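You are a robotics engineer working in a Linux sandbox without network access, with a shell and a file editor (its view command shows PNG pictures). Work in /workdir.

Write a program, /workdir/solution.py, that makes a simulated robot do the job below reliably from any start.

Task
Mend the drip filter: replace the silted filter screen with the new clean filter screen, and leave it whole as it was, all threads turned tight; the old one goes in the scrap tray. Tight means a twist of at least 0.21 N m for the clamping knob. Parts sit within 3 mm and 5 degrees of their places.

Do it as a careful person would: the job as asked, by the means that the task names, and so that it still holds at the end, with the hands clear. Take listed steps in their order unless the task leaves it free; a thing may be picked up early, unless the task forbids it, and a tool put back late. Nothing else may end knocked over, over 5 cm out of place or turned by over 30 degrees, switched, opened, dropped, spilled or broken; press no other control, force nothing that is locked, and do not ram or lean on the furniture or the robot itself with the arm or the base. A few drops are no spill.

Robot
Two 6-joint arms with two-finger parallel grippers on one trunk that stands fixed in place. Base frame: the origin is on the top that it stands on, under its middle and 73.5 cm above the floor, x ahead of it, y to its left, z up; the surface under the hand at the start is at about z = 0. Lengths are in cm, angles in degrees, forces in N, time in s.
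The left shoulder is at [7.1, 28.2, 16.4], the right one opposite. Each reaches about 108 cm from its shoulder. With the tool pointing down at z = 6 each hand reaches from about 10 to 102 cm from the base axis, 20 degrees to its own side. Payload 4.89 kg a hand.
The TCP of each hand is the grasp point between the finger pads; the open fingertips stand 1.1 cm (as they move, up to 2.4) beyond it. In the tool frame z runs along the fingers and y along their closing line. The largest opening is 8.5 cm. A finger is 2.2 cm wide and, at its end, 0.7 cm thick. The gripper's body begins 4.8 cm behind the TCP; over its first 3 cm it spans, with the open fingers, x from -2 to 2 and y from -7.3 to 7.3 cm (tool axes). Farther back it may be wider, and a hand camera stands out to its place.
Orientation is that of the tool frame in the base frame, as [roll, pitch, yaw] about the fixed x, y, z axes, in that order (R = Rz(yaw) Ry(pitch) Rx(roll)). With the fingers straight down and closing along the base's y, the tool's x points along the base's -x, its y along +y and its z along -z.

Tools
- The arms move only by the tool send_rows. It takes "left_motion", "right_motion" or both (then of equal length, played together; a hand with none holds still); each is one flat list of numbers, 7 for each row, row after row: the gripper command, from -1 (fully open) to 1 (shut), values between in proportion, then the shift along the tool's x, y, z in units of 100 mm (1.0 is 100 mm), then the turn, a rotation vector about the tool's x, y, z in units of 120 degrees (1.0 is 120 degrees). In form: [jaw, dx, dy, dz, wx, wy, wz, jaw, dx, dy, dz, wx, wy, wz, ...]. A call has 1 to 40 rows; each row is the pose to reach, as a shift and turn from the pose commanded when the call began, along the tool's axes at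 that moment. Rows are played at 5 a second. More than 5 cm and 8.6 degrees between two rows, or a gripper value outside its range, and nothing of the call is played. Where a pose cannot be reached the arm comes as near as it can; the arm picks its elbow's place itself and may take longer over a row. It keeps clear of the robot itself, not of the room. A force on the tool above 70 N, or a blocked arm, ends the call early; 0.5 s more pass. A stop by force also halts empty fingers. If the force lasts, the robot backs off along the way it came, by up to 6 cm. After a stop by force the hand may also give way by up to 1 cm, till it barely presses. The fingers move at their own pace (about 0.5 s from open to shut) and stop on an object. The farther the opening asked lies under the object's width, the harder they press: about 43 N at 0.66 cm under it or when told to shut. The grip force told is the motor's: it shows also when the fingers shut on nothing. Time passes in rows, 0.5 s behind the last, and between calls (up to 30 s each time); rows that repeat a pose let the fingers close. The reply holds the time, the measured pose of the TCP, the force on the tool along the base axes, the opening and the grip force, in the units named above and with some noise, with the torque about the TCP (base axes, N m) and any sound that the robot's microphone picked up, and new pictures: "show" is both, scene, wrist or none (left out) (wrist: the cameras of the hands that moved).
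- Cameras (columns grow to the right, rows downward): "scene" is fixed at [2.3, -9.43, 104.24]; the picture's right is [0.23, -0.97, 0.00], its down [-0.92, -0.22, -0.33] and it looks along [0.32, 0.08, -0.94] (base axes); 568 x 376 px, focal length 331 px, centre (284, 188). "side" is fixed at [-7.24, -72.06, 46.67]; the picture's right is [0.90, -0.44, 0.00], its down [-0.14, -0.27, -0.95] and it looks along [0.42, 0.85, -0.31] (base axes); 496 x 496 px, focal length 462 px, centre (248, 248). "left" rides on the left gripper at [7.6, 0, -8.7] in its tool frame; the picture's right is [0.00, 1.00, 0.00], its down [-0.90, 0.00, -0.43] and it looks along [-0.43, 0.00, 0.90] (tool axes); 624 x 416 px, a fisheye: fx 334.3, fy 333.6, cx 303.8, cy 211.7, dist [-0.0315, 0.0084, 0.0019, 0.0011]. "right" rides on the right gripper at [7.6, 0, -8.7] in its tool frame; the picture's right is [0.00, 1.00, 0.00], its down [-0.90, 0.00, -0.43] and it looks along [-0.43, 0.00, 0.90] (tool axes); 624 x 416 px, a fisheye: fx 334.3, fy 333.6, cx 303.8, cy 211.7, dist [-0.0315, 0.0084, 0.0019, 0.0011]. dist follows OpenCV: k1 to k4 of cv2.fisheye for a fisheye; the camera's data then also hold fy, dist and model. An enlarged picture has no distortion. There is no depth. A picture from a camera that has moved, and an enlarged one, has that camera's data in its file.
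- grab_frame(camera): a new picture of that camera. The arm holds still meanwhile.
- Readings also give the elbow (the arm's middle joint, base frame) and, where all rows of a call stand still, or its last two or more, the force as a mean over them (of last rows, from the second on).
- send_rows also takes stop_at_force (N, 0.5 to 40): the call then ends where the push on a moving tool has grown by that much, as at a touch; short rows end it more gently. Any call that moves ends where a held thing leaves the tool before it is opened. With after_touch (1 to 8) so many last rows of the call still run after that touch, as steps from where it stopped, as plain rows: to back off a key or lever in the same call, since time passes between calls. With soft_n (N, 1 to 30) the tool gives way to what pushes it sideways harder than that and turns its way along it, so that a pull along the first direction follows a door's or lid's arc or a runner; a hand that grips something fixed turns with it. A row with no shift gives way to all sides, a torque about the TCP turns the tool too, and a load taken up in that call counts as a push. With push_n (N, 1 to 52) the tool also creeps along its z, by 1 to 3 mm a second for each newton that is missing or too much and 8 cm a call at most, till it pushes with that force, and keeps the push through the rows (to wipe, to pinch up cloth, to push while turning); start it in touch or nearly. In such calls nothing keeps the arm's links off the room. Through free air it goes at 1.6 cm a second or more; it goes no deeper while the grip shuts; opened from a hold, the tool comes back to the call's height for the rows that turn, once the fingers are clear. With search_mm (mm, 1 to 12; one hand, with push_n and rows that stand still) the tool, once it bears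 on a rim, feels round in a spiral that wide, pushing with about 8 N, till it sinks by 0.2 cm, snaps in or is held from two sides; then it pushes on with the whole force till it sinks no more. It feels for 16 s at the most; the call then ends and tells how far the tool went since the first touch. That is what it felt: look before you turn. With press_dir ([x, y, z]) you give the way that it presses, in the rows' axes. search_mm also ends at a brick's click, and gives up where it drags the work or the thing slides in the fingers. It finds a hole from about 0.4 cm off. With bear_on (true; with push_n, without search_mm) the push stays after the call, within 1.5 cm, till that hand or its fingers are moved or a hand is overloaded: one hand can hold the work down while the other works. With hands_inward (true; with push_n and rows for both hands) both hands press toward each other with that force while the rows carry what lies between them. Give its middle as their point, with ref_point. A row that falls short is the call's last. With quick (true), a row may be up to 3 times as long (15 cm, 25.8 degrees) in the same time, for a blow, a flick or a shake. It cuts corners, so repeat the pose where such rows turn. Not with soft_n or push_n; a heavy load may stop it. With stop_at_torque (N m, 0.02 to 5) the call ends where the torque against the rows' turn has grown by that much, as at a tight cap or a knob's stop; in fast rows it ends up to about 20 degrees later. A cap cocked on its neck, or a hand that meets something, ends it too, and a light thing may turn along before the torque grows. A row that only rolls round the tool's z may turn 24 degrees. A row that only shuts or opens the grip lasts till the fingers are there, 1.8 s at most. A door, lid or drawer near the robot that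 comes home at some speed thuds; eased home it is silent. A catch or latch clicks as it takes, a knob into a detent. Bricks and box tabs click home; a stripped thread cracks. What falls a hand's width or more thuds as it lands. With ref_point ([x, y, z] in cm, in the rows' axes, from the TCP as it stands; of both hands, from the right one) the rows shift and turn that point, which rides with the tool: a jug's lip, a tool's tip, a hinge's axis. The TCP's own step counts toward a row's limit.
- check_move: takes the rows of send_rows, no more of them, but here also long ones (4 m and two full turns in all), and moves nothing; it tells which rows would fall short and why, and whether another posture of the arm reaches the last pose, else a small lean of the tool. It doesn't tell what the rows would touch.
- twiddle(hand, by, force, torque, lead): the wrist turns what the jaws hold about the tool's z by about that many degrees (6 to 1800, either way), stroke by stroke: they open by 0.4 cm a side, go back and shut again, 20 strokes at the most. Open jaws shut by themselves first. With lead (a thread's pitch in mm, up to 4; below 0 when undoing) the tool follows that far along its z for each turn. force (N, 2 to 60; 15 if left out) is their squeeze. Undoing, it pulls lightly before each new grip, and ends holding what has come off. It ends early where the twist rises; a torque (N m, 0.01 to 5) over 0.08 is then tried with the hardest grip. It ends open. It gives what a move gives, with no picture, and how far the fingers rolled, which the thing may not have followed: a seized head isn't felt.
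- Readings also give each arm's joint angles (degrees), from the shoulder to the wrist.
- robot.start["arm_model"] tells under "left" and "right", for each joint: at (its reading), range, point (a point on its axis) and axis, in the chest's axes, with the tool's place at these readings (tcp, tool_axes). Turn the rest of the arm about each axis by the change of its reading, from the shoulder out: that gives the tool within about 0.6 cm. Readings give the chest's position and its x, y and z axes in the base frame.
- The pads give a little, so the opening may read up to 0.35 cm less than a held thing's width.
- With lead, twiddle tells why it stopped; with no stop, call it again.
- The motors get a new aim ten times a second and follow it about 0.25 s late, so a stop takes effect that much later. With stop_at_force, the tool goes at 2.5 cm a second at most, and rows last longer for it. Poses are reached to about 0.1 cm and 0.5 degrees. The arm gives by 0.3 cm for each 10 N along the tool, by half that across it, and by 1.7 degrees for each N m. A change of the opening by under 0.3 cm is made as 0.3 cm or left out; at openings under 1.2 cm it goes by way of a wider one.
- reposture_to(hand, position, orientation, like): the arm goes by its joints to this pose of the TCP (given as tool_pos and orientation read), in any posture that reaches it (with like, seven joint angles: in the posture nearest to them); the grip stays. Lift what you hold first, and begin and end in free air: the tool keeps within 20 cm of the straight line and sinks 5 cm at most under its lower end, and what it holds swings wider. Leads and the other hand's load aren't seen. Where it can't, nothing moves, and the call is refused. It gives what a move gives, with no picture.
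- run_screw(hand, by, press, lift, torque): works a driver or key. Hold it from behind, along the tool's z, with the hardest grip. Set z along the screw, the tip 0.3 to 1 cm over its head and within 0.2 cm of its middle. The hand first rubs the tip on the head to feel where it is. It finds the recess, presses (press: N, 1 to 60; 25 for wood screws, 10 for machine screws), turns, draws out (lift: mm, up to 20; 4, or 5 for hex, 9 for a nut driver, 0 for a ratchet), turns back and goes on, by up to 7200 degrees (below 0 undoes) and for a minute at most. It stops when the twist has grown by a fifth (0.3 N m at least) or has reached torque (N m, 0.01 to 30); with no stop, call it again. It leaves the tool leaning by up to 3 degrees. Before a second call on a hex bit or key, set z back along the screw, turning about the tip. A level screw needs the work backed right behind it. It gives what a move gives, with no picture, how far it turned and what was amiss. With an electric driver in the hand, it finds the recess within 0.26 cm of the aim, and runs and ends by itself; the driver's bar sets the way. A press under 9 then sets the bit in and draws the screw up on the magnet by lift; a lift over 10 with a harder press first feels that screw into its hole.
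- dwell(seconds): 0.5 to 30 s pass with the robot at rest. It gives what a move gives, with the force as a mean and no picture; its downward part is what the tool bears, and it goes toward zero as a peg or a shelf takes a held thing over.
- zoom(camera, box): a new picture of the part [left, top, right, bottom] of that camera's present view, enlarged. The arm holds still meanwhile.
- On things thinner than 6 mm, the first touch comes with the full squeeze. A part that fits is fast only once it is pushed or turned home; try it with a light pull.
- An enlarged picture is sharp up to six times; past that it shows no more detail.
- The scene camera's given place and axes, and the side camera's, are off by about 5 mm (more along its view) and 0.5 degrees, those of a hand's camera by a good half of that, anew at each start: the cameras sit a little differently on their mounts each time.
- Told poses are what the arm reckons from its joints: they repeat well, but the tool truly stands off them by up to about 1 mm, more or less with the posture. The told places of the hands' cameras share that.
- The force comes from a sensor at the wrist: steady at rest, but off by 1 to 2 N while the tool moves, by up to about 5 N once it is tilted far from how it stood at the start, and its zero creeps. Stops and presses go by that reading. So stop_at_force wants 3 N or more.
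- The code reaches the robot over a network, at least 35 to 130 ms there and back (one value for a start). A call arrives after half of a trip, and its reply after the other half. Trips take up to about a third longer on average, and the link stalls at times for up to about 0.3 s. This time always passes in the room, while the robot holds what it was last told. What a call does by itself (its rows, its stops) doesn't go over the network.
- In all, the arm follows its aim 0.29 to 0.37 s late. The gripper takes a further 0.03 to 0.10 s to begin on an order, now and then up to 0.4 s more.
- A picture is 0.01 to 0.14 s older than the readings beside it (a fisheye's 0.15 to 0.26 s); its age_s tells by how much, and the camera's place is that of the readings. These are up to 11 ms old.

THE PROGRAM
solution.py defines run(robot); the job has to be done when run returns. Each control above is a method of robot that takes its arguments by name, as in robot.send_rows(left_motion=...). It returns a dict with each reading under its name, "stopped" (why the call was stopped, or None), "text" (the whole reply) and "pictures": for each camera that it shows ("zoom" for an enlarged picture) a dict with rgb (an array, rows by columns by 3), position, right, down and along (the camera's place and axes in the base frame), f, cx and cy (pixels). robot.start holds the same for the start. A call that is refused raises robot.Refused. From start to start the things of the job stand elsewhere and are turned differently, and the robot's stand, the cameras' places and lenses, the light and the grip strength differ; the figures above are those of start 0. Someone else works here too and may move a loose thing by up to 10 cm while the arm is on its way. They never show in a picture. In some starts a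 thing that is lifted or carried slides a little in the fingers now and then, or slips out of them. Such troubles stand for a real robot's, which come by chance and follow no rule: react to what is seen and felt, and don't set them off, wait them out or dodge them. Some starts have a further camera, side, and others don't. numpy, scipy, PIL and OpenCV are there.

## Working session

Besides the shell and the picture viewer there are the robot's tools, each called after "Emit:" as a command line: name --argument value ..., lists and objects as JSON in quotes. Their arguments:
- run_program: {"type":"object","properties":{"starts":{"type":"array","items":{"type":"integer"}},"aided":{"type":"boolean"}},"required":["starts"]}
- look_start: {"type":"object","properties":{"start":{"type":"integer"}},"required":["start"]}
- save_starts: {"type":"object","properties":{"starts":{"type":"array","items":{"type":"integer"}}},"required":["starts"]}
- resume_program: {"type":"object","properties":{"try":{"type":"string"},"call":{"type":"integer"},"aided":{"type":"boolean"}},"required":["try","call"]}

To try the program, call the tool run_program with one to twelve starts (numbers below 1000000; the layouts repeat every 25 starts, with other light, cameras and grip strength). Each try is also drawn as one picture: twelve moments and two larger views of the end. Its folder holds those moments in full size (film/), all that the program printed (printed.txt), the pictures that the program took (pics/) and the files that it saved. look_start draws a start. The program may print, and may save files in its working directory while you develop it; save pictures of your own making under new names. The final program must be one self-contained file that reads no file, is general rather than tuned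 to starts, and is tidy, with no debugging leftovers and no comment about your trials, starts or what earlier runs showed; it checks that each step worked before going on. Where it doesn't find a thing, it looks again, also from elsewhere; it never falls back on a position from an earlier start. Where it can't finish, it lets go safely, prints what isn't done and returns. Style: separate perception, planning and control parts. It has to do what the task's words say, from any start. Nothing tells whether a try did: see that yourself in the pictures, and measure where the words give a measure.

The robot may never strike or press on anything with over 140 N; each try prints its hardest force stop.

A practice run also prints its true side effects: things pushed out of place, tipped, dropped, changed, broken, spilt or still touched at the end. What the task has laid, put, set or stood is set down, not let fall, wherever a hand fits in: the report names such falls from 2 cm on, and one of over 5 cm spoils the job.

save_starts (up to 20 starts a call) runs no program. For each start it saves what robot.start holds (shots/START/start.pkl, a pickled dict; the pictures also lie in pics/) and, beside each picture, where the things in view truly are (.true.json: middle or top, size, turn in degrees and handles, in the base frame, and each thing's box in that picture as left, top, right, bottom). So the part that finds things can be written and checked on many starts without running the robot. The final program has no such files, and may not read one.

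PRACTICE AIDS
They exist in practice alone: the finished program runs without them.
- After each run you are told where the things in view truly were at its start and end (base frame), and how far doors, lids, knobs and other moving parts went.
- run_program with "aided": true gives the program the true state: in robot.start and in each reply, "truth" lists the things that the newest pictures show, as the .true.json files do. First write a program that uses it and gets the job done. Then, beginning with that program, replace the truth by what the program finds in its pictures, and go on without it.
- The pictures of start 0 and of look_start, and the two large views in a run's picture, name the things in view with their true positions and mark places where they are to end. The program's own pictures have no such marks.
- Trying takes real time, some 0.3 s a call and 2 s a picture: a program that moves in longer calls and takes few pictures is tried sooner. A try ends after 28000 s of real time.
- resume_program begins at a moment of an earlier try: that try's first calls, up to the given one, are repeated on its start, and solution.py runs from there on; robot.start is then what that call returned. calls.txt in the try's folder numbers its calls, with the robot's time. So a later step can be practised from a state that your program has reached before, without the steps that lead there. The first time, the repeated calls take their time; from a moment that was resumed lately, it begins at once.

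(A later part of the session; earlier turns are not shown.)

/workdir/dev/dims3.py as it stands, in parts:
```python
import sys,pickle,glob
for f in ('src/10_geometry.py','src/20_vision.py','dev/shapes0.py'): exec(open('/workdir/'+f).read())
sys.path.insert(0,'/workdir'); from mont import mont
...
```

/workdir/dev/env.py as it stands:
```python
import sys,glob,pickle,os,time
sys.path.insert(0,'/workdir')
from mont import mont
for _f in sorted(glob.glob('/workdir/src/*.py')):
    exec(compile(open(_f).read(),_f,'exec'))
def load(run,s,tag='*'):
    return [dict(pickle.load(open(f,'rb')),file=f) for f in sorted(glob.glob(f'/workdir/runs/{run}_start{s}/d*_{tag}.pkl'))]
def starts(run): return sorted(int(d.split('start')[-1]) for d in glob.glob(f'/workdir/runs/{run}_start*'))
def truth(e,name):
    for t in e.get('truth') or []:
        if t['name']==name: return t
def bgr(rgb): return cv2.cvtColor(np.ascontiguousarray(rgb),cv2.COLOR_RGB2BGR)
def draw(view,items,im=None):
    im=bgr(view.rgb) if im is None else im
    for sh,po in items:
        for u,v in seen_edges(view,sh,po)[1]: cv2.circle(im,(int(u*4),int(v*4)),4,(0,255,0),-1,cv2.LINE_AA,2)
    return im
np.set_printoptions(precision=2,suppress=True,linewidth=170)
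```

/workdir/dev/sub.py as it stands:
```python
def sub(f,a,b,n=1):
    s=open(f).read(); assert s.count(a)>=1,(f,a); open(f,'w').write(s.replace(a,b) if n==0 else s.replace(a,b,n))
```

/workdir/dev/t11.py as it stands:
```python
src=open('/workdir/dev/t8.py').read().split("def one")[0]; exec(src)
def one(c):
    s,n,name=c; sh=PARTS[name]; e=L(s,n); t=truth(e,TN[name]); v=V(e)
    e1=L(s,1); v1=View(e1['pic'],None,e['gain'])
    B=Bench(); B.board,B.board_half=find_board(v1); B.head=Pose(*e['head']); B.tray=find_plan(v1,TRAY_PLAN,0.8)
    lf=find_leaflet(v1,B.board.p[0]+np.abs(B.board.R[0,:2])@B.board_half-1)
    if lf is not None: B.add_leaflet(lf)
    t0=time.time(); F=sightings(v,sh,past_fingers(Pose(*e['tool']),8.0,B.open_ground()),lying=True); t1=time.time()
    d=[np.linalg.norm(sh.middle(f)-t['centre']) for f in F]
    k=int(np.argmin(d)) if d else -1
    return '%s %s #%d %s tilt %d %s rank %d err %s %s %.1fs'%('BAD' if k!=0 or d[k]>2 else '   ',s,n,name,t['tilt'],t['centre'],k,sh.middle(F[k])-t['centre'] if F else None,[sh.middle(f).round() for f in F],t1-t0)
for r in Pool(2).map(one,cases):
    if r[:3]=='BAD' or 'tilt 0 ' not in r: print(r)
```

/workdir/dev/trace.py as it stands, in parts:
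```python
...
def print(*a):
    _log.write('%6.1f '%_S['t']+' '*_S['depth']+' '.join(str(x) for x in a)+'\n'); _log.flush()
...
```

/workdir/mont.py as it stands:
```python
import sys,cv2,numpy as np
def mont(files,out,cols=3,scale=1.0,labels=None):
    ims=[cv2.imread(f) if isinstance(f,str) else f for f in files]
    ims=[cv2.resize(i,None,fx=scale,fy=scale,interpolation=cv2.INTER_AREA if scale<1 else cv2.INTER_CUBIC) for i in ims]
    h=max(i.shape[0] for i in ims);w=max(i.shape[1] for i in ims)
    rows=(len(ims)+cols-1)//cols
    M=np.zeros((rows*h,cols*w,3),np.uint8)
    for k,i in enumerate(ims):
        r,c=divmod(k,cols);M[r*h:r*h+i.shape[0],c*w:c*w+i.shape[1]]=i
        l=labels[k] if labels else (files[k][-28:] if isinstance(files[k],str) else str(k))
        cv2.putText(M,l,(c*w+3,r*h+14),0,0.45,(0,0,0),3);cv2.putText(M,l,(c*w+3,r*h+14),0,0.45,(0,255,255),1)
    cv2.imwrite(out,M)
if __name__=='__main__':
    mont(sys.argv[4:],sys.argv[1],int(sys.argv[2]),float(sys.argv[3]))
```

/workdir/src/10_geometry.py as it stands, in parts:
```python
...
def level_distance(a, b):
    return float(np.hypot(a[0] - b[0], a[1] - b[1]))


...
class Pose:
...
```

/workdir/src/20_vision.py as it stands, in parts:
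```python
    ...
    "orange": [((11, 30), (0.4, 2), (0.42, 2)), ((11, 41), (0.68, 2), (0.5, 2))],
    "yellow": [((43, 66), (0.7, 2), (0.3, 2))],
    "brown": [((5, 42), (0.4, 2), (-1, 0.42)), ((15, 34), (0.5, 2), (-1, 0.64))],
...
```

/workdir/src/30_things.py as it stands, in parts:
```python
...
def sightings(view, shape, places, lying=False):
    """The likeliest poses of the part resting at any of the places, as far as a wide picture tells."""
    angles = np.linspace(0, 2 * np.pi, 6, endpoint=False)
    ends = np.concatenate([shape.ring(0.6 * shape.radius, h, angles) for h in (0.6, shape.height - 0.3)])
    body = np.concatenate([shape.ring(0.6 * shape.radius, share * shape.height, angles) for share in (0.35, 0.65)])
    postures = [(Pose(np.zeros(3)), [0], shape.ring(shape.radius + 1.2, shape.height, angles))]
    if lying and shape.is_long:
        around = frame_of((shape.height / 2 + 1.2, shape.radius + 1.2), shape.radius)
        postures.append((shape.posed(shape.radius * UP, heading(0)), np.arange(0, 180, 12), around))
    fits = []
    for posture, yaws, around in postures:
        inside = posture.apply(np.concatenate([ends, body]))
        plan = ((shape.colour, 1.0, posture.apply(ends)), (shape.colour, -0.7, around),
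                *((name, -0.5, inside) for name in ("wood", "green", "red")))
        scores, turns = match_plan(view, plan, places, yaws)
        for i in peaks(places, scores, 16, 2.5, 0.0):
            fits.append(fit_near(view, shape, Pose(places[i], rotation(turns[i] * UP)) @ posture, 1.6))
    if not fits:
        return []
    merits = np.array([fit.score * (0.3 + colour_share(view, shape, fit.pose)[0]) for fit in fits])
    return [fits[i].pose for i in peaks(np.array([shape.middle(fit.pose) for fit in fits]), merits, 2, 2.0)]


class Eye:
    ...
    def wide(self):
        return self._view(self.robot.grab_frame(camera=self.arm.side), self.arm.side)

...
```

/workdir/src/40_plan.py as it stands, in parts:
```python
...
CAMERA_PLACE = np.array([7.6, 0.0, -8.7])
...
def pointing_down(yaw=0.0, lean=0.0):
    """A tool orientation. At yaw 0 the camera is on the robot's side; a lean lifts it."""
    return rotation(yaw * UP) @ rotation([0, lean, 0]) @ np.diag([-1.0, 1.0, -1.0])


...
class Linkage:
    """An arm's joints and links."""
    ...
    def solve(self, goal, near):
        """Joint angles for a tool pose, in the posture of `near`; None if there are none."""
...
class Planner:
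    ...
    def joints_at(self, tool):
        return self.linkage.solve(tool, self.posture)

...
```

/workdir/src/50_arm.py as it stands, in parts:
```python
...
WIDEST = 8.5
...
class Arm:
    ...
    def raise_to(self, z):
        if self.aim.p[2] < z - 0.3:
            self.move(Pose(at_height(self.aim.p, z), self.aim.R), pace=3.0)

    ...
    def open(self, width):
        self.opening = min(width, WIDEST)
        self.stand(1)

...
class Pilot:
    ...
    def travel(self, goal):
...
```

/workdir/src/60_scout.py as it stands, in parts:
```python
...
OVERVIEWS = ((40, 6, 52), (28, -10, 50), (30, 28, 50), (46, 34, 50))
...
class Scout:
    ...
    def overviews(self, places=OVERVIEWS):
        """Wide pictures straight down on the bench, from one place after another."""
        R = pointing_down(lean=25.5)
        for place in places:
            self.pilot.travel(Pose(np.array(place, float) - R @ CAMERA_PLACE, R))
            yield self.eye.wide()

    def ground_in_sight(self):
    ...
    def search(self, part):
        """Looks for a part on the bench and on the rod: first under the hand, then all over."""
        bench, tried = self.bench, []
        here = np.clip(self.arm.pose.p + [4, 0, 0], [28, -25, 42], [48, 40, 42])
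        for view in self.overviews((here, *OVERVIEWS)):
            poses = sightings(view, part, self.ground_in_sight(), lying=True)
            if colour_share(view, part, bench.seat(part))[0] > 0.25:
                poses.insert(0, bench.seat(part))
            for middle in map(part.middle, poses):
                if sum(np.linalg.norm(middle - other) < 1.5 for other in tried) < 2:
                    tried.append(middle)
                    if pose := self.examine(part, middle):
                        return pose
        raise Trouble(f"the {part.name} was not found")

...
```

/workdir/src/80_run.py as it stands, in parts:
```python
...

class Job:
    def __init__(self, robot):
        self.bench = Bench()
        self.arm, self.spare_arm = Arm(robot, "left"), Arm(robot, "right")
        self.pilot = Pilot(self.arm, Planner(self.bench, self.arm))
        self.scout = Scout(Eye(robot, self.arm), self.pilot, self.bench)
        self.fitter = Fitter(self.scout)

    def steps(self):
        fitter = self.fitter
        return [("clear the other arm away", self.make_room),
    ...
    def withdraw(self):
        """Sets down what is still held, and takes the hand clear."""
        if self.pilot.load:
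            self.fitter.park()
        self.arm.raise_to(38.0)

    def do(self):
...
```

View /workdir/v/a.png

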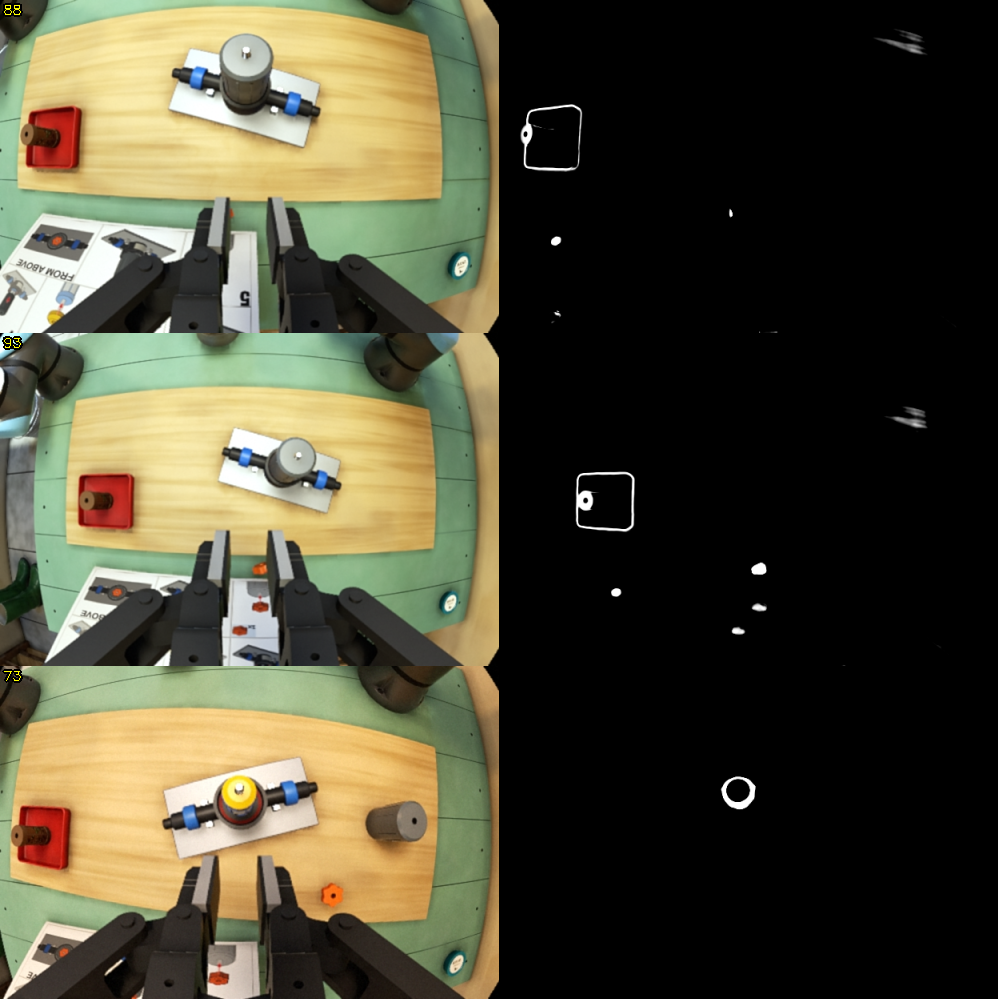

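```bash
cd /workdir; python3 - <<'EOF'
exec(open('dev/sub.py').read())
sub('src/20_vision.py','''[((43, 66), (0.7, 2), (0.3, 2))]''','''[((43, 66), (0.7, 2), (0.3, 2)), ((50, 68), (0.36, 2), (0.88, 2))]''')
sub('src/30_things.py','merits, 2, 2.0)]','merits, 2, 2.0, 0.22)]')
sub('src/60_scout.py','''            self.pilot.travel(Pose(np.array(place, float) - R @ CAMERA_PLACE, R))
            yield self.eye.wide()
''','''            tool = Pose(np.array(place, float) - R @ CAMERA_PLACE, R)
            if self.pilot.planner.joints_at(tool) is not None:
                self.pilot.travel(tool)
                yield self.eye.wide()
''')
sub('src/60_scout.py','''        here = np.clip(self.arm.pose.p + [4, 0, 0], [28, -25, 42], [48, 40, 42])
''','''        here = np.clip(self.arm.pose.p + [4, 0, 0], [28, -14, 42], [44, 40, 42])
        self.arm.open(WIDEST)
''')
sub('src/80_run.py','''        self.arm.raise_to(38.0)
''','''        self.pilot.travel(REST_POSE)
''')
sub('src/80_run.py','''

class Job:''','''REST_POSE = Pose(np.array([42.0, 30.0, 38.0]), pointing_down())


class Job:''')
EOF
python3 dev/t11.py | cut -c1-170 | grep BAD; cat > dev/t16.py <<'EOF'
exec(open('/workdir/dev/env.py').read())
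st=pickle.load(open(sorted(glob.glob('/workdir/shots/*/start.pkl'))[0],'rb'))
L=Linkage(st,'left'); j=np.array(st['left_joint angles'])
R=pointing_down(lean=25.5)
for p in list(OVERVIEWS)+[(44,-14,42),(28,-14,42),(44,40,42),(28,40,42)]:
    print(p,L.solve(Pose(np.array(p,float)-R@CAMERA_PLACE,R),j))
for x in (35,40,45,50):
    print(x,[ (y,[yaw for yaw in (0,-45,45,-90,90,180) if L.solve(Pose(np.array([x,y,30.]),pointing_down(yaw)),j) is not None]) for y in (-25,-30,-35,-40)])
EOF
python3 dev/t16.py
```

```text
BAD 1 #27 housing tilt 90 [23.4, 2.9, 3.7] rank 1 err [ 0.58 -0.07  0.01] [array([57., -2.,  3.]), array([24.,  3.,  4.])] 2.5s
BAD 10 #27 housing tilt 81 [12.3, 20.9, 3.5] rank 1 err [-0.73  0.21 -0.69] [array([ 27., -48.,   3.]), array([12., 21.,  3.])] 2.4s
BAD 12 #20 clamping knob tilt 0 [44.9, 22.7, 1.7] rank -1 err None [] 0.5s
BAD 12 #41 silted screen tilt 0 [37.1, -31.8, 7.4] rank 0 err [-0.3  -2.29 -2.5 ] [array([ 37., -34.,   5.]), array([ 37., -36.,   3.])] 2.5s
BAD 19 #27 housing tilt 180 [44.5, 32.9, 6.1] rank 1 err [ 0.02  0.14 -0.05] [array([56., -2.,  3.]), array([45., 33.,  6.])] 2.5s
(40, 6, 52) [24.15 14.76  0.   61.65 52.9  79.85 22.04]
(28, -10, 50) [43.37 18.61  0.   60.64 60.14 72.8  40.45]
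(30, 28, 50) [  0.92 -13.32   0.    92.64  53.81  89.61   0.83]
(46, 34, 50) [-5.83  6.39  0.   74.26 55.27 92.5  -5.27]
(44, -14, 42) [37.24 39.4   0.   40.28 58.9  74.89 34.45]
(28, -14, 42) [45.94 22.44  0.   67.3  71.41 71.98 43.02]
(44, 40, 42) [-12.83   2.14   0.    90.7   67.89  95.49 -11.62]
(28, 40, 42) [-18.89 -21.15   0.   109.99  64.55  98.01 -17.16]
35 [(-25, [0, -45, 45, -90, 90, 180]), (-30, [0, -45, 45, -90, 90, 180]), (-35, [0, -45, 45, -90, 90, 180]), (-40, [])]
40 [(-25, [0, -45, 45, -90, 90, 180]), (-30, [0, -45, 45, -90, 90, 180]), (-35, []), (-40, [])]
45 [(-25, [0, -45, 45, -90, 90, 180]), (-30, [0, -45, 45, -90, 90, 180]), (-35, []), (-40, [])]
50 [(-25, [0, -45, 45, -90, 90, 180]), (-30, []), (-35, []), (-40, [])]
```

```bash
cd /workdir; cat > dev/t17.py <<'EOF'
exec(open('/workdir/dev/env.py').read())
import json
rows=[]
for d in sorted(glob.glob('/workdir/shots/*'),key=lambda d:int(d.split('/')[-1])):
    T={}
    for f in glob.glob(d+'/**/*.true.json',recursive=True):
        j=json.load(open(f)); j=j if isinstance(j,list) else j.get('things',j)
        for t in j: T[t['name']]=t
    st=pickle.load(open(d+'/start.pkl','rb')); sh=Linkage(st,'left').points[1]
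    g=lambda n: T.get(n) and np.array(T[n].get('centre',T[n].get('middle')))[:2]
    tr=g('scrap tray'); print(d.split('/')[-1],'sh',sh,'tray',tr,tr is not None and '%.1f'%level_distance(tr,sh),'head',g('filter head'),'clean',g('clean filter screen'))
EOF
python3 dev/t17.py
```

```text
0 sh [ 7.09 28.24 16.41] tray [33.1 -8.4] 44.9 head [39.1 14.5] clean [19.8 -7.5]
1 sh [11.64 29.4  16.41] tray [ 43.  -19.8] 58.3 head [36.9 17.5] clean [22.7 -3.9]
2 sh [ 5.69 28.2  16.4 ] tray [ 40.1 -21.2] 60.2 head [28.3 11.9] clean [ 28.7 -15.2]
3 sh [ 8.48 28.44 16.41] tray [ 39.6 -21.2] 58.6 head [26.5 12.3] clean [ 20.8 -11. ]
4 sh [ 8.3  28.38 16.4 ] tray None False head [36.3 17.2] clean [30.  -2.9]
5 sh [ 6.71 28.23 16.39] tray [ 42.2 -22.3] 61.7 head [34.2 12. ] clean [ 18.9 -15.8]
6 sh [12.85 30.03 16.4 ] tray [32.3 -5.1] 40.2 head [25.3 19.3] clean [20.2 -9. ]
7 sh [ 5.01 28.24 16.39] tray [ 35.2 -15.1] 52.8 head [31.8  8.4] clean [ 18.9 -13.4]
8 sh [ 6.85 28.23 16.4 ] tray [ 39.4 -22.8] 60.5 head [33.7 13. ] clean [19.7 -8. ]
9 sh [ 2.59 28.62 16.41] tray [ 36.4 -18.1] 57.7 head [35.6  2.1] clean [ 21.1 -16.3]
10 sh [ 2.   28.79 16.38] tray None False head [34.8  6.7] clean [18.9 -9.1]
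11 sh [ 6.6  28.22 16.39] tray [29.4 -7.5] 42.4 head [32.8 14.3] clean [ 24.4 -22.4]
12 sh [ 6.89 28.24 16.41] tray [ 37.4 -25.5] 61.8 head [33.  11.6] clean [19. -7.]
13 sh [ 6.93 28.23 16.4 ] tray [ 41.9 -27.4] 65.7 head [38.4  8.5] clean [21.1 -6.6]
14 sh [ 8.15 28.38 16.39] tray [18.9 -5.7] 35.7 head [32.7 17.8] clean [ 29.6 -10.5]
15 sh [13.06 30.14 16.4 ] tray [37.5 -6.2] 43.8 head [30.9 22.2] clean [25.2 -8.7]
16 sh [ 7.79 28.32 16.4 ] tray [ 33.1 -19.6] 54.2 head [38.1  7.8] clean [22.3 -0.9]
17 sh [15.43 31.92 16.39] tray [ 36.8 -18.5] 54.8 head [24.8 21.8] clean [15.2 -2.2]
18 sh [ 1.26 29.04 16.4 ] tray [ 40.8 -24.5] 66.6 head [36.8  5.6] clean [ 24.1 -18.3]
19 sh [ 7.86 28.34 16.41] tray [ 39.1 -18.2] 56.1 head [35.5 12. ] clean [ 19.  -12.8]
20 sh [10.58 28.98 16.4 ] tray [ 41.5 -12.5] 51.7 head [34.3 19.5] clean [33.   0.5]
21 sh [11.76 29.46 16.4 ] tray [ 40.1 -19.5] 56.6 head [34.6 20. ] clean [19.1  3.5]
22 sh [ 4.29 28.29 16.4 ] tray [ 41.6 -16.5] 58.3 head [38.   3.9] clean [27.4  5.6]
23 sh [13.32 30.32 16.41] tray [ 41.9 -16.1] 54.5 head [36.9 21. ] clean [28.1  3.4]
24 sh [ 5.67 28.21 16.4 ] tray [ 42.6 -20.1] 60.8 head [30.9  7. ] clean [20.  -5.6]
```

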